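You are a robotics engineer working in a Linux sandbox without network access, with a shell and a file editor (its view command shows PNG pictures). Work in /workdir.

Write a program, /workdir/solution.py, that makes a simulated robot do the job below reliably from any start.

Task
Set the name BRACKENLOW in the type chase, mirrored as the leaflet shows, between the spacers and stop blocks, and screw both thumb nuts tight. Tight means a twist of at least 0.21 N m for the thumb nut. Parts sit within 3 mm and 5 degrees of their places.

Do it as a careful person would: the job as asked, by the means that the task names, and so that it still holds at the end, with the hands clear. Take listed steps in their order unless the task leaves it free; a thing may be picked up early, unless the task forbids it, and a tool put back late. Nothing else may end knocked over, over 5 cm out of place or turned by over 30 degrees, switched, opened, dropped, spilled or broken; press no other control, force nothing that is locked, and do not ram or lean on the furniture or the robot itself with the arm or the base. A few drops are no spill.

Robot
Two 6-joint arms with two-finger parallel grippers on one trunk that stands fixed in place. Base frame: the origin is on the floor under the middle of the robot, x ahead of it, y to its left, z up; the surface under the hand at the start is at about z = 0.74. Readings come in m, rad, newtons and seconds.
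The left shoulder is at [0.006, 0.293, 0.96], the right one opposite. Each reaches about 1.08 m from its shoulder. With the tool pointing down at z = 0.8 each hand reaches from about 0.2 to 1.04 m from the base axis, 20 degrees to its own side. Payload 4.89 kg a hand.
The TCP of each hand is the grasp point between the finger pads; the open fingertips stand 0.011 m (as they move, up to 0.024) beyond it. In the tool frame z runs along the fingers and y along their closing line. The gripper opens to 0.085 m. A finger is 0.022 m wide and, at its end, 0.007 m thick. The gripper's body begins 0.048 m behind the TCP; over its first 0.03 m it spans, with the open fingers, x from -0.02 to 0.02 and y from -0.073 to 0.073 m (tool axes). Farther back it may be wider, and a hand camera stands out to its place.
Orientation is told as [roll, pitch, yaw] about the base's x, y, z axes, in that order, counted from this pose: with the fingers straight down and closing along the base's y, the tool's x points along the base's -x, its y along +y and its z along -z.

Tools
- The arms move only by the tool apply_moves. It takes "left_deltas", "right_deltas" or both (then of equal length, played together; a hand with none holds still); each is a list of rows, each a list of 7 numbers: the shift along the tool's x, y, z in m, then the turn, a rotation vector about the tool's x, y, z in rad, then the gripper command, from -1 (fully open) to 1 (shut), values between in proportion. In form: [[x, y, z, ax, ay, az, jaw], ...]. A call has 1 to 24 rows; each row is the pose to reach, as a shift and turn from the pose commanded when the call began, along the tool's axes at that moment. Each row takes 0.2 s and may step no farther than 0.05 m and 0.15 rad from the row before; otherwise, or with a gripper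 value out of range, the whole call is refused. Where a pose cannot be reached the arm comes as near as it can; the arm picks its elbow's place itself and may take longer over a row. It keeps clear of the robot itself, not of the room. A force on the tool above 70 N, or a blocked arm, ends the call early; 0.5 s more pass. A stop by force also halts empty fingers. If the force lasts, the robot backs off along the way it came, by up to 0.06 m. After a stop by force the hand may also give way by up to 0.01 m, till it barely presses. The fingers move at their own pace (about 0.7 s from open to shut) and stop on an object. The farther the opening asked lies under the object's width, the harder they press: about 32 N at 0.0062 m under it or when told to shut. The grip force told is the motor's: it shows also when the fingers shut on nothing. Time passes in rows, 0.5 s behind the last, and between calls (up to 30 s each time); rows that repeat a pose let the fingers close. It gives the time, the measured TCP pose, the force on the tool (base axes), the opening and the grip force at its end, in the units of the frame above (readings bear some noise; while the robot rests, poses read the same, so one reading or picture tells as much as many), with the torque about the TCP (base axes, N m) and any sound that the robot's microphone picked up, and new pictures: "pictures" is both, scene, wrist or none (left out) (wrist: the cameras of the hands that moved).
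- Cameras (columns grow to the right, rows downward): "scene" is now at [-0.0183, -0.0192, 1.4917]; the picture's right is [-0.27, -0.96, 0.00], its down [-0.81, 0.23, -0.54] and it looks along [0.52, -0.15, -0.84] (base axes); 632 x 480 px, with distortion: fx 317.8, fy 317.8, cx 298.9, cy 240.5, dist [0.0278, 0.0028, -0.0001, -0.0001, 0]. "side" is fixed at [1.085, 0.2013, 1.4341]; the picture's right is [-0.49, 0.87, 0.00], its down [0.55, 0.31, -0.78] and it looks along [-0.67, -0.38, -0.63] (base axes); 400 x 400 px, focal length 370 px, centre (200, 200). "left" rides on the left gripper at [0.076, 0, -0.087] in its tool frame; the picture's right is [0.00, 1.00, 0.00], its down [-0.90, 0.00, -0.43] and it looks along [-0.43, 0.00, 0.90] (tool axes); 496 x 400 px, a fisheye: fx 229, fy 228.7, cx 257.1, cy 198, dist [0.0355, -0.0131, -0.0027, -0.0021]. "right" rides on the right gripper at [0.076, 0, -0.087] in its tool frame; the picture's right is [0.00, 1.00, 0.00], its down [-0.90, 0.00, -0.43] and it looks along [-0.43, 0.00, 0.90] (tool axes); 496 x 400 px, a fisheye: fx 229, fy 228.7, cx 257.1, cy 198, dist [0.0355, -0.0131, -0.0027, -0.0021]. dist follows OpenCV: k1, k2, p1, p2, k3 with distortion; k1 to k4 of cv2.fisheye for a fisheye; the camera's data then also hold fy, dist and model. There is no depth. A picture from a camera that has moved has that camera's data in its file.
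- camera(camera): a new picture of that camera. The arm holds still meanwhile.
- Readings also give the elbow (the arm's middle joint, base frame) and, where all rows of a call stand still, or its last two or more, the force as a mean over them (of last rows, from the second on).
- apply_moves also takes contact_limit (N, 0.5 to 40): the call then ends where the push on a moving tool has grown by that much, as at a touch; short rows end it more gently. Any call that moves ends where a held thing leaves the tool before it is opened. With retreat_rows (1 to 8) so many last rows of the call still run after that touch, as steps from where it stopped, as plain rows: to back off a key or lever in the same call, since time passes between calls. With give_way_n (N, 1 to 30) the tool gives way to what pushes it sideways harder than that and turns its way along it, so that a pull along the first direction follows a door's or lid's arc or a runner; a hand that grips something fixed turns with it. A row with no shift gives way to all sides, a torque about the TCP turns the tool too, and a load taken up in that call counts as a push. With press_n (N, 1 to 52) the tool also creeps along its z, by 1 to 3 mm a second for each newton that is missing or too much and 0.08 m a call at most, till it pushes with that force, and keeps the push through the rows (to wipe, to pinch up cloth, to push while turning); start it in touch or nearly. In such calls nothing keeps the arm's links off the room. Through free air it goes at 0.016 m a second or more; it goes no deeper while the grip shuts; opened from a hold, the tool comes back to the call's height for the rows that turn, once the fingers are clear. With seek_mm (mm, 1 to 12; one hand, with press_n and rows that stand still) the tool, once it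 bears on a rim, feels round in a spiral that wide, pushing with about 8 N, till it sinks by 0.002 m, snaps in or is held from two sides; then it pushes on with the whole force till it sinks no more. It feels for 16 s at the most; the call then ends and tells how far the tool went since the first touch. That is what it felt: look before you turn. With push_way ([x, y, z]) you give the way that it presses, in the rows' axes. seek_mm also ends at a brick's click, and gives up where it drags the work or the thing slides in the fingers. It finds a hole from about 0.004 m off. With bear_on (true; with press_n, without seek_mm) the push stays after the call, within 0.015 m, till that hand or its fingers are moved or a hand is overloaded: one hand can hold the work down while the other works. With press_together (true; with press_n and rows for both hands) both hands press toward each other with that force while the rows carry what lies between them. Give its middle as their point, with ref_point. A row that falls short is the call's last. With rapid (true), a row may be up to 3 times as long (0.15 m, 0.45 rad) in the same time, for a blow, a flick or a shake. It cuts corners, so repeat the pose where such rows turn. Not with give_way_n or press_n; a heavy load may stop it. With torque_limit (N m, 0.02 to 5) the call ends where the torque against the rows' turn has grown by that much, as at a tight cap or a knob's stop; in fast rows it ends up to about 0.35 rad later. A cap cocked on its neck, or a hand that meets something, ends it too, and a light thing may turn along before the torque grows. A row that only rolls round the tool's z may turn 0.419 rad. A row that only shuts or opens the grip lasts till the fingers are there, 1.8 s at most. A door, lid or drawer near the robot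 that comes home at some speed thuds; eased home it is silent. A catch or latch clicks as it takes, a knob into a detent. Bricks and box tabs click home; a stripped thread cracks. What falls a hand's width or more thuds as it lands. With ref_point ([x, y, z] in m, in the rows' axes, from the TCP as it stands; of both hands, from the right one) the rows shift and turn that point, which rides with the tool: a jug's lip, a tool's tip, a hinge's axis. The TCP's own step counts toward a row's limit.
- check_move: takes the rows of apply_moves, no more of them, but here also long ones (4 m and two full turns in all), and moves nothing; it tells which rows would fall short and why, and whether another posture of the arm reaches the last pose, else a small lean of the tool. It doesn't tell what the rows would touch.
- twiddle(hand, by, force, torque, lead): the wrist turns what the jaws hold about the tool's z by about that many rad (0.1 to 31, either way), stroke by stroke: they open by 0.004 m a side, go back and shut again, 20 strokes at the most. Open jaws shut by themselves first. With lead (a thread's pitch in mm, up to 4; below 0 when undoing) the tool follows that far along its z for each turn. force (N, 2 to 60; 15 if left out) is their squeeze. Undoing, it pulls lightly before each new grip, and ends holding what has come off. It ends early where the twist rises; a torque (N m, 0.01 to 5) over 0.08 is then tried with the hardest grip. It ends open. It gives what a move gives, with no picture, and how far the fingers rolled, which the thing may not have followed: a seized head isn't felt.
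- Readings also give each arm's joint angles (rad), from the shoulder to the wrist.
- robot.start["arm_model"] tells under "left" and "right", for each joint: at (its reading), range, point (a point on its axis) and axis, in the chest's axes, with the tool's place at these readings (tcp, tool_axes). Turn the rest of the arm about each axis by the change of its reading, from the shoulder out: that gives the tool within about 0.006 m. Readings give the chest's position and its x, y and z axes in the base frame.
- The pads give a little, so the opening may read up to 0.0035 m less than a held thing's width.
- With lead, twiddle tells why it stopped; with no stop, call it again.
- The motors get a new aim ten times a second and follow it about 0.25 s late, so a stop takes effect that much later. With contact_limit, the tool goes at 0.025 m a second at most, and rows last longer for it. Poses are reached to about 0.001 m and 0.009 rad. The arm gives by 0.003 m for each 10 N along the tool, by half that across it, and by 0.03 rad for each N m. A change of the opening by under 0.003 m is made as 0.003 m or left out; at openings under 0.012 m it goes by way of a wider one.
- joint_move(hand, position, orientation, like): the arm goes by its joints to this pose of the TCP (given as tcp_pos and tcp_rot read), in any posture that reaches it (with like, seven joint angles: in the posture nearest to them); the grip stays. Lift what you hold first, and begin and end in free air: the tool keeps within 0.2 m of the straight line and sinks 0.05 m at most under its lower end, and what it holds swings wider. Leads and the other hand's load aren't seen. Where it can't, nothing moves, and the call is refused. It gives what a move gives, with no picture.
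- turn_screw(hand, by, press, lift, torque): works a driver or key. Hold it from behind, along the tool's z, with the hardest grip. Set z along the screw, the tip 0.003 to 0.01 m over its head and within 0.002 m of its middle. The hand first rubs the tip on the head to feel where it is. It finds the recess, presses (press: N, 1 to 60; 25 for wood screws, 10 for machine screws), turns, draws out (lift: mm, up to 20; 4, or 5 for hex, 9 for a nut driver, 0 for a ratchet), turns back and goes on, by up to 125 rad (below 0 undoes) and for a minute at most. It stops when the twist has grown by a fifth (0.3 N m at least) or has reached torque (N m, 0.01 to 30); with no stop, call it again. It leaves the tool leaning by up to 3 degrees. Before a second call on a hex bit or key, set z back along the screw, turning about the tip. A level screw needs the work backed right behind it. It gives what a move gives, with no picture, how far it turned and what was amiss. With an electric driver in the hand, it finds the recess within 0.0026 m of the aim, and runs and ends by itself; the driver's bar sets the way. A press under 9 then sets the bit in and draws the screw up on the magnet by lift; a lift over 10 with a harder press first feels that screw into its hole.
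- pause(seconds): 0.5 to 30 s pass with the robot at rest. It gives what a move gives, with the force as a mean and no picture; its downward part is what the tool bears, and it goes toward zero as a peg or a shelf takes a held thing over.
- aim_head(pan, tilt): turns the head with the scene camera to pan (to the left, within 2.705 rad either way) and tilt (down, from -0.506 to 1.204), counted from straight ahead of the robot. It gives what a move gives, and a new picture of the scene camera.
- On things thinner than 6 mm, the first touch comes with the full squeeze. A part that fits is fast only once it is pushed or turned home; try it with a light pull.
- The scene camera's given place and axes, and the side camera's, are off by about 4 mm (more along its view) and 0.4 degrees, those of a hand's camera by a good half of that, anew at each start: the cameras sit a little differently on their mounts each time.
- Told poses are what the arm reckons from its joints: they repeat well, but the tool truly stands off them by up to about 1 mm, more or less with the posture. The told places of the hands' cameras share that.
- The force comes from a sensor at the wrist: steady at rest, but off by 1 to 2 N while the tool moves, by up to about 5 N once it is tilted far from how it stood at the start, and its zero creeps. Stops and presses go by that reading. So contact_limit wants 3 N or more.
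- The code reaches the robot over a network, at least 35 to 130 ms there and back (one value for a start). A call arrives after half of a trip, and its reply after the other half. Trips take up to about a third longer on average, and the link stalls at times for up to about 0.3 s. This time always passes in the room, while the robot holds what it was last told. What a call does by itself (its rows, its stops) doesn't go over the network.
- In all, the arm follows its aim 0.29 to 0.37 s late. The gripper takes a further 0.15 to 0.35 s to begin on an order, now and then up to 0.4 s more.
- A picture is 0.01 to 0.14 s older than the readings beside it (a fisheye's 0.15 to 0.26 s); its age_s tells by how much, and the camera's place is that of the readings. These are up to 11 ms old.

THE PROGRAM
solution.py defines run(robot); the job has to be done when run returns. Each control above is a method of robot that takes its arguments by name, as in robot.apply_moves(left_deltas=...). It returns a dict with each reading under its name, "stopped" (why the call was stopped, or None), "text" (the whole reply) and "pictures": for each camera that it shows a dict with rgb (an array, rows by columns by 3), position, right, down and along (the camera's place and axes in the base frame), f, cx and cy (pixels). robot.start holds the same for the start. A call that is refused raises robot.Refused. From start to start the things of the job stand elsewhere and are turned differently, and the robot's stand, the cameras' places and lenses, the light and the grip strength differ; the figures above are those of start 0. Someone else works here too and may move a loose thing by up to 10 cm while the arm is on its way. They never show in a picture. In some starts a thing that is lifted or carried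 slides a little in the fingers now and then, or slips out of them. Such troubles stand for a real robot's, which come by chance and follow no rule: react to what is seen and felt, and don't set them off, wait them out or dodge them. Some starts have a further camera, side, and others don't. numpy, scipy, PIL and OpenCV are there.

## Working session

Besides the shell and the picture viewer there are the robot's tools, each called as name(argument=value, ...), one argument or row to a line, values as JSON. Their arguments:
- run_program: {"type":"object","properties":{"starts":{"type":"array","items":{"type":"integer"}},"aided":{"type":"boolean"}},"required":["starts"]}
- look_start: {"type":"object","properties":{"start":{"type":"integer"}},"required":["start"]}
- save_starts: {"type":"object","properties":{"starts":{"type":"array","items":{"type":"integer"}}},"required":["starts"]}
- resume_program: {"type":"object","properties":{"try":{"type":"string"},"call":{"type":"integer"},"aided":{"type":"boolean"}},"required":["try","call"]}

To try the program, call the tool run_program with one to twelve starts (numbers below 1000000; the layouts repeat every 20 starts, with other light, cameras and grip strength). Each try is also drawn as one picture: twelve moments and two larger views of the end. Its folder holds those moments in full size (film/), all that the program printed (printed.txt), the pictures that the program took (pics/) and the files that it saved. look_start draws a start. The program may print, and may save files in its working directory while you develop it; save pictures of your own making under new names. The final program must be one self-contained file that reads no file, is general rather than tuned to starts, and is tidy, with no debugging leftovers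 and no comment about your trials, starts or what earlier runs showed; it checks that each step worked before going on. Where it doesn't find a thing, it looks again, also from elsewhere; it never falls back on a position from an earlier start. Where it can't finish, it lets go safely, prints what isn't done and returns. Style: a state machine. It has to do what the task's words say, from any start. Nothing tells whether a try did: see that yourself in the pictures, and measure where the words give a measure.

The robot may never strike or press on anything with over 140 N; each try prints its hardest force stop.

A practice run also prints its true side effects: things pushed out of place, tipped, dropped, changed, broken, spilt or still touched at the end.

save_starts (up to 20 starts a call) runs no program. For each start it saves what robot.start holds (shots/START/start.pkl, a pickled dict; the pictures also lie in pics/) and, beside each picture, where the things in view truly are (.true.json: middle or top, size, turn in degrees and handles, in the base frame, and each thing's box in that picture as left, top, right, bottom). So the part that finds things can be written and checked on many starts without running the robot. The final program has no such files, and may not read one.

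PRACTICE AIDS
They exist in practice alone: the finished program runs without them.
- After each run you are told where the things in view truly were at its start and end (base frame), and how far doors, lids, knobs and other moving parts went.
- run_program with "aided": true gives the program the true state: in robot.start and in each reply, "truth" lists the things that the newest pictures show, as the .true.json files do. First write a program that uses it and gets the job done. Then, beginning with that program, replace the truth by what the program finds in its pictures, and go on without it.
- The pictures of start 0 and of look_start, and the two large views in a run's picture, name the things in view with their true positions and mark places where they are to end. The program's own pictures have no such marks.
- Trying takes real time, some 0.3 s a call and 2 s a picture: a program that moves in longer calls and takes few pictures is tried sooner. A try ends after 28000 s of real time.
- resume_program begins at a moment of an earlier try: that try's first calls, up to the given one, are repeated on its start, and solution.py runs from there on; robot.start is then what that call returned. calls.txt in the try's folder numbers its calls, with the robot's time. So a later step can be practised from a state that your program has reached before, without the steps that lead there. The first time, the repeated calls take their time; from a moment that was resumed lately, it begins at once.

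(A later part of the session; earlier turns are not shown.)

```bash
cd /workdir; ls; wc -l src/*.py; cat build.sh
```

```text
__pycache__
build.sh
dev
pics
runs
shots
solution.py
src
src_v1
start0
truth.py
v
   32 src/dev_log.py
   78 src/p0_head.py
   74 src/p1_geom.py
  106 src/p2_view.py
  116 src/p30_model.py
  239 src/p35_find.py
  174 src/p37_hunt.py
  211 src/p4_hand.py
  188 src/p5_plan.py
  491 src/p6_job.py
 1709 total
#!/bin/bash
cd /workdir
cat src/p[0-9]*.py > solution.py
if [ "$1" = dev ]; then cat src/dev_log.py >> solution.py; fi
python -m py_compile solution.py && wc -l solution.py
```

```bash
cd /workdir; cat src/p0_head.py src/p1_geom.py src/p2_view.py
```

```text
"""Set the name BRACKENLOW in the type chase and screw both thumb nuts tight.

The hand cameras find the parts by fitting models of them to the pictures.  A state
machine then fetches one part at a time in the leaflet's order, feels it into its
place and checks the result before it goes on.

Lengths are in metres and angles in radians.  Poses are 4 x 4 matrices in the base
frame, but with heights counted from the mat.
"""
import copy
import itertools
from collections import Counter
from dataclasses import dataclass

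import cv2
import numpy as np
from scipy.optimize import least_squares
from scipy.spatial.transform import Rotation

MM = 0.001
NAME = "BRACKENLOW"
TABLE_HEIGHT = 0.74
MAT_HALF = np.array([235, 170]) * MM

# The leaflet leans back from just beyond the mat's right-hand edge.
LEAFLET_GAP, LEAFLET_SLOPE, LEAFLET_TOP = 15 * MM, 1.73, 270 * MM

# Parts: length along the line, depth across it, and height.
DEPTH = 25 * MM
TYPE_HEIGHT = 23.3 * MM
SHOULDER_HEIGHT = 21.8 * MM
LETTER_WIDTHS = dict(zip(NAME, (18.9, 19.9, 21.6, 18.1, 20.8, 16.8, 22.5, 15.5, 23.5, 27.9)))
SIZES = {letter: np.array([width * MM, DEPTH, TYPE_HEIGHT])
         for letter, width in LETTER_WIDTHS.items()}
SIZES["spacer"] = np.array([12.0, 25.0, 19.7]) * MM
SIZES["block"] = np.array([32.0, 25.0, 24.0]) * MM
SIZES["nut"] = np.array([28.0, 28.0, 15.0]) * MM
HOLE_RADII = {"block": 4.5 * MM, "nut": 4.0 * MM}
HUB_RADIUS, HUB_HEIGHT = 8 * MM, 5 * MM

# The chase's frame lies on the mat under its middle.  Its x runs from the B to the W,
# and the handle is on its -y side.
CHASE_LENGTH, CHASE_WIDTH = 315 * MM, 56 * MM
RIM, FLOOR = 18 * MM, 8 * MM
POCKET_LENGTH, POCKET_WIDTH = 299 * MM, 26 * MM
STUD_X, STUD_TOP = 133 * MM, 45 * MM
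SHAFT_Y, SHAFT_LENGTH, SHAFT_WIDTH = -41 * MM, 28 * MM, 12 * MM
HANDLE_Y, HANDLE_LENGTH, HANDLE_WIDTH = -94 * MM, 80 * MM, 22 * MM

# Outlines of the mirrored glyphs in tenths of a millimetre; holes follow a slash.
GLYPHS = {
    "B": "-20,103 -46,96 -63,83 -70,67 -72,38 -50,6 -77,-17 -82,-42 -77,-70 -63,-88 -44,-99 "
         "-19,-104 77,-103 82,-100 81,95 77,104 / -19,-13 37,-13 41,-19 41,-70 -25,-69 -40,-54 "
         "-41,-33 -33,-21 / 37,70 41,62 41,22 -2,21 -22,24 -31,37 -29,60 -15,70",
    "R": "-34,103 -56,92 -72,77 -81,57 -79,21 -68,0 -48,-14 -42,-21 -85,-96 -87,-104 -44,-104 "
         "-5,-33 2,-25 41,-26 43,-89 44,-104 78,-105 85,-99 84,102 75,104 / -14,69 40,67 42,46 "
         "41,10 9,10 -27,13 -40,31 -38,54 -25,66",
    "A": "-22,103 -93,-99 -90,-102 -53,-104 -36,-56 -32,-51 25,-52 37,-52 57,-104 93,-104 "
         "93,-89 68,-23 66,-11 43,53 29,99 18,105 / 2,66 28,-16 -23,-16 -24,-13",
    "C": "-20,104 -53,89 -70,66 -76,51 -61,40 -47,38 -25,66 -4,70 18,64 33,44 40,21 41,-18 "
         "29,-52 11,-66 -10,-70 -31,-60 -47,-33 -70,-40 -78,-51 -65,-76 -45,-94 -22,-103 "
         "3,-104 39,-94 63,-67 74,-32 77,12 72,43 61,71 43,90 18,102",
    "K": "-80,105 -76,91 -15,25 -8,12 -91,-99 -81,-105 -43,-102 14,-22 26,-13 46,-29 46,-103 "
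         "75,-105 87,-102 88,-73 89,102 64,104 47,102 46,32 42,18 -38,104",
    "E": "-60,103 -65,95 -64,75 -59,70 29,68 34,65 33,24 29,18 -53,18 -57,12 -57,-8 -52,-16 "
         "29,-16 32,-22 33,-64 28,-68 10,-69 -66,-69 -71,-75 -70,-102 -53,-104 69,-104 71,-86 "
         "71,100 64,103",
    "N": "40,102 -50,-43 -55,-38 -55,97 -63,104 -100,102 -100,-69 -98,-106 -61,-62 42,39 56,50 "
         "57,-99 61,-103 100,-104 100,-29 98,99 95,104",
    "L": "35,105 27,100 27,-64 21,-68 -59,-70 -65,-74 -65,-104 59,-104 65,-99 65,71 64,102",
    "O": "-13,105 -44,97 -64,87 -83,69 -99,38 -106,-12 -91,-56 -71,-81 -46,-96 -24,-103 "
         "11,-105 55,-94 87,-67 101,-33 104,-9 102,26 94,55 70,84 34,101 / -8,69 15,68 35,59 "
         "49,44 58,27 59,-11 52,-38 36,-58 18,-68 -9,-70 -28,-64 -47,-47 -57,-22 -57,18 -48,45 "
         "-30,62",
    "W": "95,105 86,101 57,-45 53,-41 22,100 15,104 -22,103 -53,-47 -60,-26 -85,99 -90,103 "
         "-118,103 -125,99 -86,-71 -77,-105 -35,-105 -29,-101 0,45 8,21 33,-104 65,-105 "
         "82,-101 125,94 124,103",
}


# ---------------------------------------------------------------- geometry

def pose(position=(0, 0, 0), yaw=0.0):
    matrix = np.eye(4)
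    matrix[:3, :3] = Rotation.from_rotvec([0, 0, yaw]).as_matrix()
    matrix[:3, 3] = position
    return matrix


def nudged(base, steps):
    """The pose shifted and turned in its own axes by each (x, y, z, rx, ry, rz)."""
    steps = np.asarray(steps, float)
    moves = np.zeros(steps.shape[:-1] + (4, 4))
    moves[..., :3, :3] = Rotation.from_rotvec(steps[..., 3:]).as_matrix()
    moves[..., :3, 3] = steps[..., :3]
    moves[..., 3, 3] = 1
    return base @ moves


def transform(poses, points):
    """Points given in the frame of each pose, in that pose's parent frame."""
    return np.asarray(points) @ np.swapaxes(poses[..., :3, :3], -1, -2) + (
        poses[:3, 3] if poses.ndim == 2 else poses[:, None, :3, 3])


def relative(frame, other):
    return np.linalg.inv(frame) @ other


def yaw_of(matrix):
    return float(np.arctan2(matrix[1, 0], matrix[0, 0]))


def wrap(angle, period=2 * np.pi):
    return (angle + period / 2) % period - period / 2


def distance(a, b):
    """Level distance between two points."""
    return float(np.hypot(a[0] - b[0], a[1] - b[1]))


def direction(yaw):
    return np.array([np.cos(yaw), np.sin(yaw)])


def rectangle(length, width):
    return np.array([[1, -1], [1, 1], [-1, 1], [-1, -1]]) * [length / 2, width / 2]


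def circle(radius, count):
    return radius * direction(np.arange(count) * 2 * np.pi / count).T


def laid_out(frame, outline):
    """A level outline given in a frame, in that frame's parent."""
    return outline @ frame[:2, :2].T + frame[:2, 3]


def best_pose(score, start, spans, steps, rounds=4):
    """Maximises score(poses) on a grid round the start, then on ever finer ones."""
    steps = np.array(steps, float)
    counts = [int(round(span / step)) if step else 0 for span, step in zip(spans, steps)]
    best, value = start, -1.0
    for _ in range(2 * rounds + 1):
        grid = np.array(list(itertools.product(*[range(-n, n + 1) for n in counts]))) * steps
        poses = nudged(best, grid)
        values = np.concatenate([score(poses[i:i + 600]) for i in range(0, len(poses), 600)])
        best, value = poses[values.argmax()], float(values.max())
        counts = [1 if step else 0 for step in steps]
        steps *= 0.65
    return best, value


# ---------------------------------------------------------------- pictures

MAT_COLOUR = np.array([80, 105, 87])


def balanced(picture):
    """The picture with its colours scaled so that the green mat looks as it should."""
    rgb = cv2.GaussianBlur(picture["rgb"].astype(np.float32), (0, 0), 0.6)
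    red, green, blue = cv2.split(np.log(rgb + 3))
    on_mat = (green - (red + blue) / 2 > 0.13) & (np.abs(red - blue) < 0.7) & (green > 3.6)
    if on_mat.sum() < 1500:
        return rgb
    return rgb * (MAT_COLOUR / np.median(rgb[on_mat], 0)).astype(np.float32)


def greenness(rgb):
    """How far green stands out over red and blue, whatever the brightness."""
    return (rgb[..., 1] - np.maximum(rgb[..., 0], rgb[..., 2])) / (rgb[..., 1] + 12)


def tint(rgb):
    """Red and blue against green; zero for grey."""
    return np.log(rgb[..., [0, 2]] + 20) - np.log(rgb[..., [1]] + 20)


def plane_grid(frame, half_x, half_y, cell):
    """Points of a frame's xy plane, with rows along y and columns along x."""
    xs = np.arange(-round(half_x / cell), round(half_x / cell) + 1) * cell
    ys = np.arange(-round(half_y / cell), round(half_y / cell) + 1) * cell
    x, y = np.meshgrid(xs, ys)
    return transform(frame, np.dstack([x, y, np.zeros_like(x)]))


def sample(image, pixels):
    pixels = pixels.astype(np.float32)
    return cv2.remap(image, pixels[..., 0], pixels[..., 1], cv2.INTER_LINEAR)


def find_mat(picture):
    """The middle of the green mat as the head camera sees it, or None."""
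    cell = 4 * MM
    points = plane_grid(pose([0.55, 0, TABLE_HEIGHT]), 0.5, 0.8, cell)
    axes = np.array([picture["right"], picture["down"], picture["along"]])
    rays = (points - picture["position"]) @ axes.T
    flat = rays[..., :2] / np.maximum(rays[..., 2:], 0.05)
    k1, k2 = picture.get("dist", (0, 0))[:2]
    square = (flat ** 2).sum(-1, keepdims=True)
    pixels = flat * (1 + k1 * square + k2 * square ** 2) * picture["f"]
    rgb = cv2.blur(sample(balanced(picture), pixels + [picture["cx"], picture["cy"]]), (3, 3))
    green = np.float32((greenness(rgb) > 0.08) & (rgb[..., 1] > 50))
    cover = cv2.blur(green, tuple(int(side) for side in 2 * MAT_HALF / cell),
                     borderType=cv2.BORDER_CONSTANT)
    if cover.max() < 0.4:
        return None
    return points[cover > cover.max() - 0.01].mean(0)[:2]


class View:
    """A hand camera's fisheye picture with the tool pose that it was taken from."""

    def __init__(self, picture, hand):
        self.hand, self.tool, self.opening = hand, hand.tool.copy(), hand.opening
        self.mat_height, self.last_row = hand.mat_height, -20 if hand.holding else 18
        self.focal = np.array([picture["f"], picture["fy"]])
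        self.centre = np.array([picture["cx"], picture["cy"]])
        self.lens = picture["dist"]
        self.rgb = balanced(picture)
        self.gold = self.rgb[..., 0] - 0.7 * self.rgb[..., 2]
        self.colour = np.dstack([np.log(self.rgb + 20).mean(-1),
                                 1.6 * cv2.GaussianBlur(tint(self.rgb), (0, 0), 0.7)])

    @property
    def camera(self):
        """The camera's pose, by all that the hand has since learnt about itself."""
        camera = self.tool @ self.hand.mount
        camera[2, 3] += self.mat_height - self.hand.mat_height
        return camera

    def project(self, points):
        camera = self.camera
        rays = (points - camera[:3, 3]) @ camera[:3, :3]
        radius = np.hypot(rays[..., 0], rays[..., 1]) + 1e-12
        angle = np.arctan2(radius, rays[..., 2])
        square = np.minimum(angle, 1.3) ** 2
        bent = angle * (1 + square * np.polyval(self.lens[::-1], square))
        return rays[..., :2] * (bent / radius)[..., None] * self.focal + self.centre

    def shows(self, pixels):
        """Which pixels lie in the picture and clear of the gripper."""
        across, down = np.moveaxis(pixels - self.centre, -1, 0)
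        inside = (pixels[..., 1] > 2) & (np.hypot(across, down) < 1.03 * self.focal[0])
        between = (np.abs(across) < self.focal[0] * self.opening / 0.25 + 2) & (down < 120)
        return inside & ((down < self.last_row) | between & (self.last_row > 0))

    def of_load(self):
        """The same view with the held part left in."""
        view = copy.copy(self)
        view.last_row = 18
        return view

    def flat(self, image, points):
        """The image at a grid of points, and which of them can be seen."""
        pixels = self.project(points)
        return sample(image, pixels), self.shows(pixels)
```

```bash
cd /workdir; cat src/p6_job.py
```

```text
# ---------------------------------------------------------------- the job

SURVEY_HEIGHT, OVER_LEAFLET = 103 * MM, 0.36
CARRY_CLEARANCE, CARRY_STEP = 52 * MM, 0.02
REST_PLACES = {"right": (0.55, -0.33, 0.46), "left": (0.5, 0.4, 0.4)}
TOLERANCE = 3 * MM
THREAD_LEAD, THREAD_TOP = 1.25, 40 * MM
NUT_TORQUE, PROOF_TORQUE = 0.3, 0.25
MOST_SETBACKS = 12


class Job:
    """The state machine: each state is a method that returns the next one."""

    def __init__(self, robot):
        self.robot = robot
        self.right, self.left = self.hands = [Hand(robot, "right"), Hand(robot, "left")]
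        self.hand = self.left
        self.line = lay_out_line()
        self.steps = [self.line[0], self.line[-1], *self.line[1:-1],
                      Slot("nut", STUD_X), Slot("nut", -STUD_X)]
        self.mat = self.chase = self.lost_at = None
        self.slot = self.fitting = self.part = self.grasp = self.held = None
        self.loose, self.strays = [], []
        self.row_in_doubt = False
        self.most_placed = self.setbacks = 0

    def run(self):
        state = self.locate_mat
        while state:
            try:
                state = state()
            except (Trouble, self.robot.Refused) as trouble:
                print(f"{state.__name__}: {trouble}")
                self.setbacks += 1
                state = None if state == self.finish else self.recover
            if state and self.setbacks > MOST_SETBACKS:
                state = self.finish
        undone = [slot.kind for slot in self.steps if slot.seat is None]
        print("Not in place: " + ", ".join(undone) if undone else "The name is set and locked.")

    # What is known of the scene.

    def placed(self):
        return [Part(slot.kind, self.chase @ slot.seat) for slot in self.steps
                if slot.seat is not None]

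    def missing(self):
        """The kinds of which fewer parts are known than are still needed."""
        needed = Counter(slot.kind for slot in self.steps if slot.seat is None)
        return list(needed - Counter(part.kind for part in self.loose))

    def relief(self, but=None, strays=()):
        obstacles = [(part.outline(), part.top) for part in self.loose + self.placed()
                     if part is not but]
        obstacles += [(spot[:2] + circle(18 * MM, 8), 32 * MM) for spot in strays]
        return Relief(self.mat, self.chase, obstacles)

    def read_views(self, views):
        """Finds the chase and the loose parts; those moved since work began become strays."""
        overview = Map(views, self.mat)
        chase = overview.find_chase()
        if chase is None:
            raise Trouble("the chase is not to be seen")
        self.chase, self.strays = chase, []
        untouched = self.part is None
        self.loose = [part for part in self.loose if not untouched and still_there(part, views)]
        for outline in [outline for outline, _ in chase_obstacles(chase)] + [
                part.outline() for part in self.loose]:
            overview.erase(outline)
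        for spot in overview.spots():
            part = identify(views, spot) if untouched else None
            if part:
                overview.erase(part.outline())
                self.loose.append(part)
            else:
                self.strays.append(spot)
        debug('found', [(p.kind, p.position[:2].round(3).tolist()) for p in self.loose], 'strays', np.array(self.strays))

    def follow_chase(self, view):
        """Refines the chase's pose from a close view."""
        chase, match = fit_chase([view], self.chase, 2.5 * MM)
        debug('chase', match, relative(self.chase, chase))
        here = [self.slot.x, 0, 0]
        if match < 0.4 or distance(transform(chase, here), transform(self.chase, here)) > 1.5 * MM:
            end = transform(self.chase, [np.copysign(CHASE_LENGTH / 2, self.slot.x), 0, 0])
            other = self.hand.look_down(end, self.hand.yaw, self.hand.aim[2, 3], CARRY_STEP)
            chase, match = fit_chase([view, other], self.chase, 5 * MM)
            debug('chase again', match, relative(self.chase, chase))
            if match < 0.45:
                raise Trouble("the chase is no longer where it was")
        self.chase = chase

    def confirm(self, slot, view):
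        """Whether a view shows the slot's part in its place; if so, notes where it sits."""
        expected = self.chase @ slot.pose()
        seen = fit_part([view], slot.kind, expected, 3.2 * MM)
        debug('seat', seen.kind, seen.match, relative(expected, seen.pose))
        if not seen.fits or distance(seen.position, expected[:, 3]) > TOLERANCE:
            return False
        slot.seat = slot.pose(None if slot.on_stud else relative(self.chase, seen.pose)[0, 3])
        return True

    def plan(self, part, hands):
        """A grasp that takes a part to the slot, else one that sets it aside; or None."""
        relief = self.relief(but=part)
        goal = self.chase @ self.slot.pose(self.fitting.entry)
        options = [side_grasps(hand, part) for hand in hands]
        if part.kind == self.slot.kind and part.stands:
            if part.kind == "O" and part.pose[:3, 0] @ goal[:3, 0] < 0:
                part.pose = part.pose @ pose(yaw=np.pi)
            options[:0] = [direct_grasps(hand, part, goal, self.fitting) for hand in hands]
        return next(filter(None, (best_grasp(grasps, relief) for grasps in options)), None)

    # The hands.

    def park(self, hand):
        hand.rise(OVER_LEAFLET)
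        hand.go(REST_PLACES[hand.side], 0.0, 0.0)

    def take_over(self, hand):
        """Brings a hand over the mat once the other one is out of the way."""
        if hand is not self.hand:
            self.park(self.hand)
            self.hand = hand
        middle = hand.within_reach(self.mat)
        if hand.aim[2, 3] > 0.15:
            hand.rise(OVER_LEAFLET)
            hand.go([*middle, hand.aim[2, 3]], hand.heading(middle), 0.0)
            hand.go([*middle, 0.14])
        if self.chase is not None and not hand.calibrated:
            self.calibrate_hand()

    def calibrate_hand(self, views=()):
        """Feels the mat and looks at the letters from several sides."""
        hand = self.hand
        hand.feel_mat(self.relief(strays=self.strays).free_spots([hand], self.mat)[0])
        letters = [part for part in self.loose + self.placed() if part.kind in NAME and part.upright]
        if len(letters) < 4:
            raise Trouble("too few letters are to be seen")
        middle = np.median([part.position[:2] for part in letters], 0)
        views = list(views)
        for turn, shift in ((-2.3, 0), (-0.8, -0.05), (-0.8, 0.05), (0.8, 0), (2.3, 0)):
            views.append(hand.look_down(middle + [shift, 0], hand.heading(middle) + turn))
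        error = calibrate(hand, views, letters)
        debug('calibrated', hand.side, error, hand.mat_height, relative(CAMERA_MOUNT, hand.mount))
        if error > 0.4:
            raise Trouble(f"the {hand.side} camera's views do not agree")
        hand.calibrated = True

    def carried(self):
        """The held part where the hand is aiming now."""
        return Part(self.part.kind, self.hand.aim @ self.held)

    def height_for(self, bottom):
        """The tool's height at which the held part's foot is at a given height."""
        return self.hand.aim[2, 3] + bottom - self.carried().bottom

    def tool_over_slot(self):
        """The tool's level place and yaw that put the held part over its entry."""
        hand, carried = self.hand, self.carried()
        goal = self.chase @ self.slot.pose(self.fitting.entry)
        count = 1 if carried.kind in NAME else 12 if carried.kind == "nut" else 2
        turns = yaw_of(goal) - yaw_of(carried.pose) + np.arange(count) * 2 * np.pi / count
        offset = hand.aim[:2, 3] - carried.position[:2]
        options = [(laid_out(pose(goal[:3, 3], turn), offset), hand.yaw + turn) for turn in turns]
        if self.fitting.finger_shift:
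            wanted = goal[:2, 3] + self.fitting.finger_shift * self.chase[:2, 0]
            options = [min(options, key=lambda option: distance(option[0], wanted))]
        place, yaw = min(options, key=lambda option: strain(hand, *option))
        return place, hand.heading(place) + wrap(yaw - hand.heading(place))

    def release(self):
        self.hand.grip(self.grasp.width + 8 * MM)
        self.hand.rise(HOVER)

    # The states that find things.

    def locate_mat(self):
        picture = self.robot.start["pictures"]["scene"]
        for pan in (-0.3, 0.0, -0.6, 0.4):
            self.mat = find_mat(picture)
            if self.mat is not None:
                for hand in self.hands:
                    hand.least_y = self.mat[1] - MAT_HALF[1] + 20 * MM
                return self.survey
            for hand in self.hands:
                self.park(hand)
            picture = self.robot.aim_head(pan=pan, tilt=1.0)["pictures"]["scene"]
        raise Trouble("the mat is not to be seen")

    def survey(self):
        """Looks over the whole mat, from slightly other places after each setback."""
        self.take_over(self.right)
        self.hand.grip(FULL_OPENING)
        middle = self.mat + 0.015 * direction(2.4 * self.setbacks + np.pi)
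        xs = np.linspace(-0.17, 0.18, 4)
        spots = [(x, -0.07) for x in xs[::-1]] + [(x, 0.08) for x in xs]
        views = [self.hand.look_down(middle + spot, 0.0, SURVEY_HEIGHT) for spot in spots]
        if not self.hand.calibrated:
            self.read_views(views)
            self.calibrate_hand(views)
        self.read_views(views)
        self.row_in_doubt = bool(self.placed())
        return self.choose

    def search(self):
        """Looks from all sides at each place where a missing part may lie, the nearest first."""
        spots = self.strays + [transform(self.chase, [x, 0, 0])
                               for x in np.linspace(-STUD_X, STUD_X, 6)]
        if self.lost_at is not None:
            spots = sorted(spots + [self.lost_at], key=lambda spot: distance(spot, self.lost_at))
        relief, found = self.relief(), []
        while spots and not any(part.match > 0.53 for part in found):
            spot = spots[0]
            spots = [other for other in spots if distance(other, spot) > 20 * MM]
            self.take_over(min(self.hands, key=lambda hand: distance(hand.within_reach(spot), spot)))
            self.hand.grip(FULL_OPENING)
            views = self.hand.look_round(spot)
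            found += [Hunt(views, kind, relief).near(spot) for kind in self.missing()]
            debug('hunt', spot, found[-1].kind, found[-1].match, found[-1].pose)
        part = max(found, key=lambda part: part.match)
        if part.match < 0.46:
            raise Trouble("not to be found: " + ", ".join(self.missing()))
        self.strays = [spot for spot in self.strays if distance(spot, part.position) > 25 * MM]
        for slot in self.steps:
            if slot.seat is None and slot.takes(part.kind, relative(self.chase, part.pose)):
                if slot.kind == "nut":
                    self.slot, self.part = slot, part
                    return self.regrip_nut
                slot.seat = slot.pose(relative(self.chase, part.pose)[0, 3])
                self.row_in_doubt = False
                return self.choose
        self.loose.append(part)
        return self.choose

    def inspect_row(self):
        """Looks along the chase for parts that have been knocked out of their places."""
        self.row_in_doubt = False
        self.hand.grip(FULL_OPENING)
        slots = [slot for slot in self.line[1:-1] if slot.seat is not None]
        views = []
        for slot in slots:
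            spot = transform(self.chase, [slot.x, 0.07, 0])
            if not views or distance(views[-1].camera[:3, 3], spot) > 40 * MM:
                views.append(self.hand.look_down(spot - 0.025 * self.chase[:3, 0], yaw_of(self.chase)))
            if not self.confirm(slot, views[-1]):
                self.slot, slot.seat = slot, None
                return self.check_seat
        return self.choose

    # The states that move parts.

    def choose(self):
        """Picks the next step, a part and a grasp; what has fallen is put right first."""
        if len(self.placed()) > self.most_placed:
            self.most_placed, self.setbacks = len(self.placed()), 0
        if self.missing():
            return self.search
        fallen = [part for part in self.loose if not part.stands]
        if self.row_in_doubt and not fallen:
            return self.inspect_row
        self.slot = next((slot for slot in self.steps if slot.seat is None), None)
        if self.slot is None:
            return self.finish
        self.fitting = plan_fitting(self.line, self.slot)
        goal = transform(self.chase, [self.slot.x, 0, 0])
        wanted = min(fallen or [part for part in self.loose if part.kind == self.slot.kind],
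                     key=lambda part: distance(part.position, goal))
        neighbours = [part for part in self.loose if distance(part.position, wanted.position) < 0.05]
        for self.part in sorted(neighbours, key=lambda part: distance(part.position, wanted.position)):
            self.grasp = self.plan(self.part, self.hands)
            if self.grasp:
                self.take_over(self.grasp.hand)
                return self.look_at_part if self.part.stands else self.pick
        raise Trouble(f"there is no room to take the {wanted.kind}")

    def look_at_part(self):
        """Makes sure that the part is still there and plans the grasp from close by."""
        spot = self.part.position[:2] - 0.02 * direction(self.grasp.yaw)
        view = self.hand.look_down(spot, self.grasp.yaw)
        seen = fit_part([view], self.part.kind, self.part.pose, 3.2 * MM, 0.12)
        debug('look', seen.kind, seen.match, relative(self.part.pose, seen.pose))
        if not seen.fits:
            self.loose.remove(self.part)
            raise Trouble(f"the {seen.kind} is no longer where it was")
        self.part.pose = seen.pose
        self.grasp = self.plan(self.part, [self.hand])
        if not self.grasp:
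            self.setbacks += 1
            return self.choose
        return self.pick

    def pick(self):
        hand, grasp, part = self.hand, self.grasp, self.part
        hand.go([*grasp.position[:2], max(HOVER, part.top + FINGERTIP + 15 * MM)], grasp.yaw)
        hand.grip(grasp.opening)
        if grasp.lean:
            hand.go(lean=grasp.lean)
        self.loose.remove(part)
        if not (hand.lower(part.top + FINGERTIP + 6 * MM, 5 * MM)
                and hand.lower(grasp.position[2], 2.5 * MM)):
            raise Trouble(f"the fingers met something on the way to the {part.kind}")
        hand.grip(0)
        debug('grip', hand.opening, grasp.width, hand.force, hand.position - grasp.position, grasp.direct, grasp.lean, grasp.rest_lean, grasp.cost)
        least = grasp.width - 3.5 * MM if part.stands else 8 * MM
        if not least < hand.opening < grasp.width + 2 * MM:
            hand.grip(grasp.opening)
            raise Trouble(f"the fingers did not close on the {part.kind}")
        self.held = squeezed(relative(hand.tool, part.pose))
        if part.bottom > 3 * MM and not hand.lower(hand.aim[2, 3] + 8 * MM, limit=10):
            hand.grip(grasp.opening)
            raise Trouble(f"the {part.kind} is stuck")
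        hand.rise(max(HOVER, self.height_for(CARRY_CLEARANCE)))
        return self.carry if grasp.direct else self.set_aside

    def set_aside(self):
        """Puts the held part down on a free spot, rolling it on the way if it has fallen over."""
        hand, lean = self.hand, self.grasp.rest_lean
        self.setbacks += 1
        hand.rise(self.height_for(CARRY_CLEARANCE))
        poses = resting_poses(self.grasp, self.part.kind, self.held,
                              self.relief(strays=self.strays), self.hands)
        position, yaw = next((rest for rest in itertools.islice(poses, 60)
                              if hand.can_go(*rest, lean)), (None, None))
        if position is None:
            self.grasp.rest_lean = self.grasp.lean
            raise Trouble(f"there is no room to put the {self.part.kind} down")
        hand.go([*position[:2], hand.aim[2, 3]], yaw, step=CARRY_STEP)
        hand.go(lean=lean)
        if not hand.lower(position[2] + 10 * MM, 5 * MM):
            self.strays.append(self.carried().position)
            raise Trouble("the free spot is taken")
        hand.lower(position[2] - 6 * MM)
        rested = squared_up(self.carried())
        debug('aside', position, yaw, lean, hand.position - position, hand.force, rested.pose)
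        self.release()
        self.lost_at = rested.position
        if self.part.stands:
            self.loose.append(rested)
        return self.choose

    def carry(self):
        """Takes the part to the chase and looks at it, the chase and the last part set."""
        hand = self.hand
        place, yaw = self.tool_over_slot()
        view = hand.look_down(place - 0.02 * direction(yaw), yaw, hand.aim[2, 3], CARRY_STEP)
        self.follow_chase(view)
        if not self.slot.on_stud:
            before = self.line[self.line.index(self.slot) - 1]
            seen = fit_part([view], before.kind, self.chase @ before.seat, 3.2 * MM)
            debug('before', seen.kind, seen.match, relative(self.chase @ before.seat, seen.pose))
            if not seen.fits or distance(seen.position, (self.chase @ before.seat)[:, 3]) > 2.2 * MM:
                raise Trouble(f"the {before.kind} is no longer where it was set")
        start = hand.tool @ self.held
        seen = fit_in_frame([view.of_load()], self.part.kind, start,
                            nudged(hand.tool, [*self.held[:3, 3], 0, 0, 0]),
                            [3 * MM, 0, 0, 0, 0, 0], [0.6 * MM, 0, 0, 0, 0, 0])
        debug('held', seen.match, relative(start, seen.pose))
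        if distance(seen.position, start[:, 3]) > 1.6 * MM and self.setbacks < MOST_SETBACKS / 2:
            print(f"carry: the {self.part.kind} has slid in the fingers")
            return self.set_aside
        return self.start_nut if self.slot.kind == "nut" else self.insert

    def insert(self):
        """Lowers the part into the pocket, feeling for it if need be, and pushes it home."""
        hand, fitting = self.hand, self.fitting
        place, yaw = self.tool_over_slot()
        hand.go([*place, hand.aim[2, 3]], yaw, step=CARRY_STEP)
        depth = FLOOR + (SHOULDER_HEIGHT - fitting.tip_height if fitting.snug else 0.5 * MM)
        if not self.slot.on_stud:
            hand.lower(self.height_for(36 * MM), 4 * MM)
        for seeks_left in (2, 1, 0):
            if hand.lower(self.height_for(depth)) or self.carried().bottom < RIM - 3 * MM:
                break
            debug('stopped at', self.carried().bottom, hand.force, hand.torque)
            if not seeks_left or not (self.slot.on_stud or self.carried().bottom < RIM + 3 * MM):
                raise Trouble(f"the {self.part.kind} does not go into the chase")
            hand.press(6, seek_mm=2)
            debug('seek', self.carried().bottom, relative(self.chase, self.carried().pose))
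        debug('down', hand.force, relative(self.chase, self.carried().pose))
        for _ in range(3):
            left = fitting.home - relative(self.chase, hand.tool @ self.held)[0, 3]
            if fitting.home == fitting.entry or left < 0.55 * MM:
                break
            hand.move(hand.aim[:3, 3] + left * self.chase[:3, 0], step=0.6 * MM, contact_limit=4)
            debug('pushed', fitting.home - relative(self.chase, hand.tool @ self.held)[0, 3], hand.force)
        self.release()
        return self.check_seat

    def check_seat(self):
        """Looks from the side, where a part that stands too high seems out of line."""
        spot = transform(self.chase, [self.slot.x, 0.08, 0])[:2] - 0.02 * direction(self.hand.yaw)
        view = self.hand.look_down(spot, self.hand.yaw)
        self.follow_chase(view)
        if not self.confirm(self.slot, view):
            raise Trouble(f"the {self.slot.kind} does not sit in its place")
        self.row_in_doubt |= self.slot is self.line[-2]
        return self.choose

    # The states that screw the nuts on.

    def start_nut(self):
        """Sets the nut on its stud and turns it till the thread takes."""
        hand = self.hand
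        place, yaw = self.tool_over_slot()
        hand.go([*place, hand.aim[2, 3]], yaw + 1.0, step=CARRY_STEP)
        hand.lower(self.height_for(THREAD_TOP - 2 * MM))
        debug('nut down', self.carried().bottom, hand.force)
        if self.carried().bottom > THREAD_TOP + 2 * MM:
            hand.press(5, seek_mm=2)
            debug('seek', self.carried().bottom, relative(self.chase, self.carried().pose))
        hand.play([nudged(hand.aim, [0, 0, 0, 0, 0, 0.2 * k]) for k in range(1, 16)], press_n=4)
        hand.adopt_measured_pose()
        debug('turned', self.carried().bottom, hand.force, hand.torque)
        if self.carried().bottom > THREAD_TOP + 1.5 * MM:
            raise Trouble("the nut does not take the thread")
        self.part = self.carried()
        return self.tighten

    def regrip_nut(self):
        """Puts the open fingers round a nut that was left on its stud."""
        hand, spot = self.hand, self.part.position[:2]
        hand.go([*spot, HOVER], hand.heading(spot), 0.0)
        hand.grip(40 * MM)
        if not hand.lower(self.part.bottom + NUT_TIP_HEIGHT + FINGERTIP):
            raise Trouble("the fingers met something on the way to the nut")
        return self.tighten

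    def tighten(self):
        """Runs the nut down till it is tight, and proves that with a slow second turn."""
        hand = self.hand
        stud = transform(self.chase, [self.slot.x, 0, 0])[:2]
        bottom = min(self.part.bottom, THREAD_TOP)
        for _ in range(8):
            reply = hand.twiddle(25, torque=NUT_TORQUE, lead=THREAD_LEAD)
            bottom -= reply["fingers rolled"] / (2 * np.pi) * THREAD_LEAD * MM
            debug('twiddle', reply['stopped'], reply['fingers rolled'], bottom, relative(self.chase, hand.tool)[:3, 3], hand.lean)
            hand.go([*stud, FLOOR + SIZES["block"][2] + 6 * MM + FINGERTIP], lean=0.0, step=2 * MM)
            if "rose to the torque" not in reply["text"]:
                continue
            if bottom > FLOOR + SIZES["block"][2] + 2.5 * MM:
                return self.unscrew
            hand.grip(0)
            proof = hand.play([nudged(hand.aim, [0, 0, 0, 0, 0, 0.015 * k]) for k in range(1, 16)],
                              torque_limit=PROOF_TORQUE)
            debug('proof', proof['stopped'], hand.opening, hand.torque, relative(hand.aim, hand.tool))
            hand.adopt_measured_pose()
            hand.grip(40 * MM)
            if "torque grew" in (proof["stopped"] or ""):
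                hand.rise(HOVER)
                self.slot.seat = self.slot.pose()
                self.row_in_doubt = self.slot is self.steps[-1]
                return self.choose
        raise Trouble("the nut does not get tight")

    def unscrew(self):
        """Backs a nut that has jammed too early off its thread, to start it afresh."""
        print("tighten: the nut has jammed before it is down")
        self.setbacks += 1
        for _ in range(4):
            if "come off" in self.hand.twiddle(-25, lead=-THREAD_LEAD)["text"]:
                break
        raise Trouble("the nut has to be started again")

    # The states that end a mishap or the job.

    def recover(self):
        """Gets clear, puts down what is held and looks at everything again."""
        hand = self.hand
        self.lost_at = hand.position.copy()
        if hand.holding:
            hand.rise(max(HOVER, self.height_for(CARRY_CLEARANCE)))
            self.set_aside()
        else:
            hand.grip(min(max(hand.opening + 4 * MM, 20 * MM), FULL_OPENING))
            hand.rise(SURVEY_HEIGHT)
        return self.survey if self.mat is not None else self.locate_mat

    def finish(self):
        """Lets go of what is held once it touches down, and takes the hand away."""
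        if self.hand.holding:
            self.hand.lower(self.height_for(-3 * MM))
            self.release()
        self.park(self.hand)


def run(robot):
    Job(robot).run()
```

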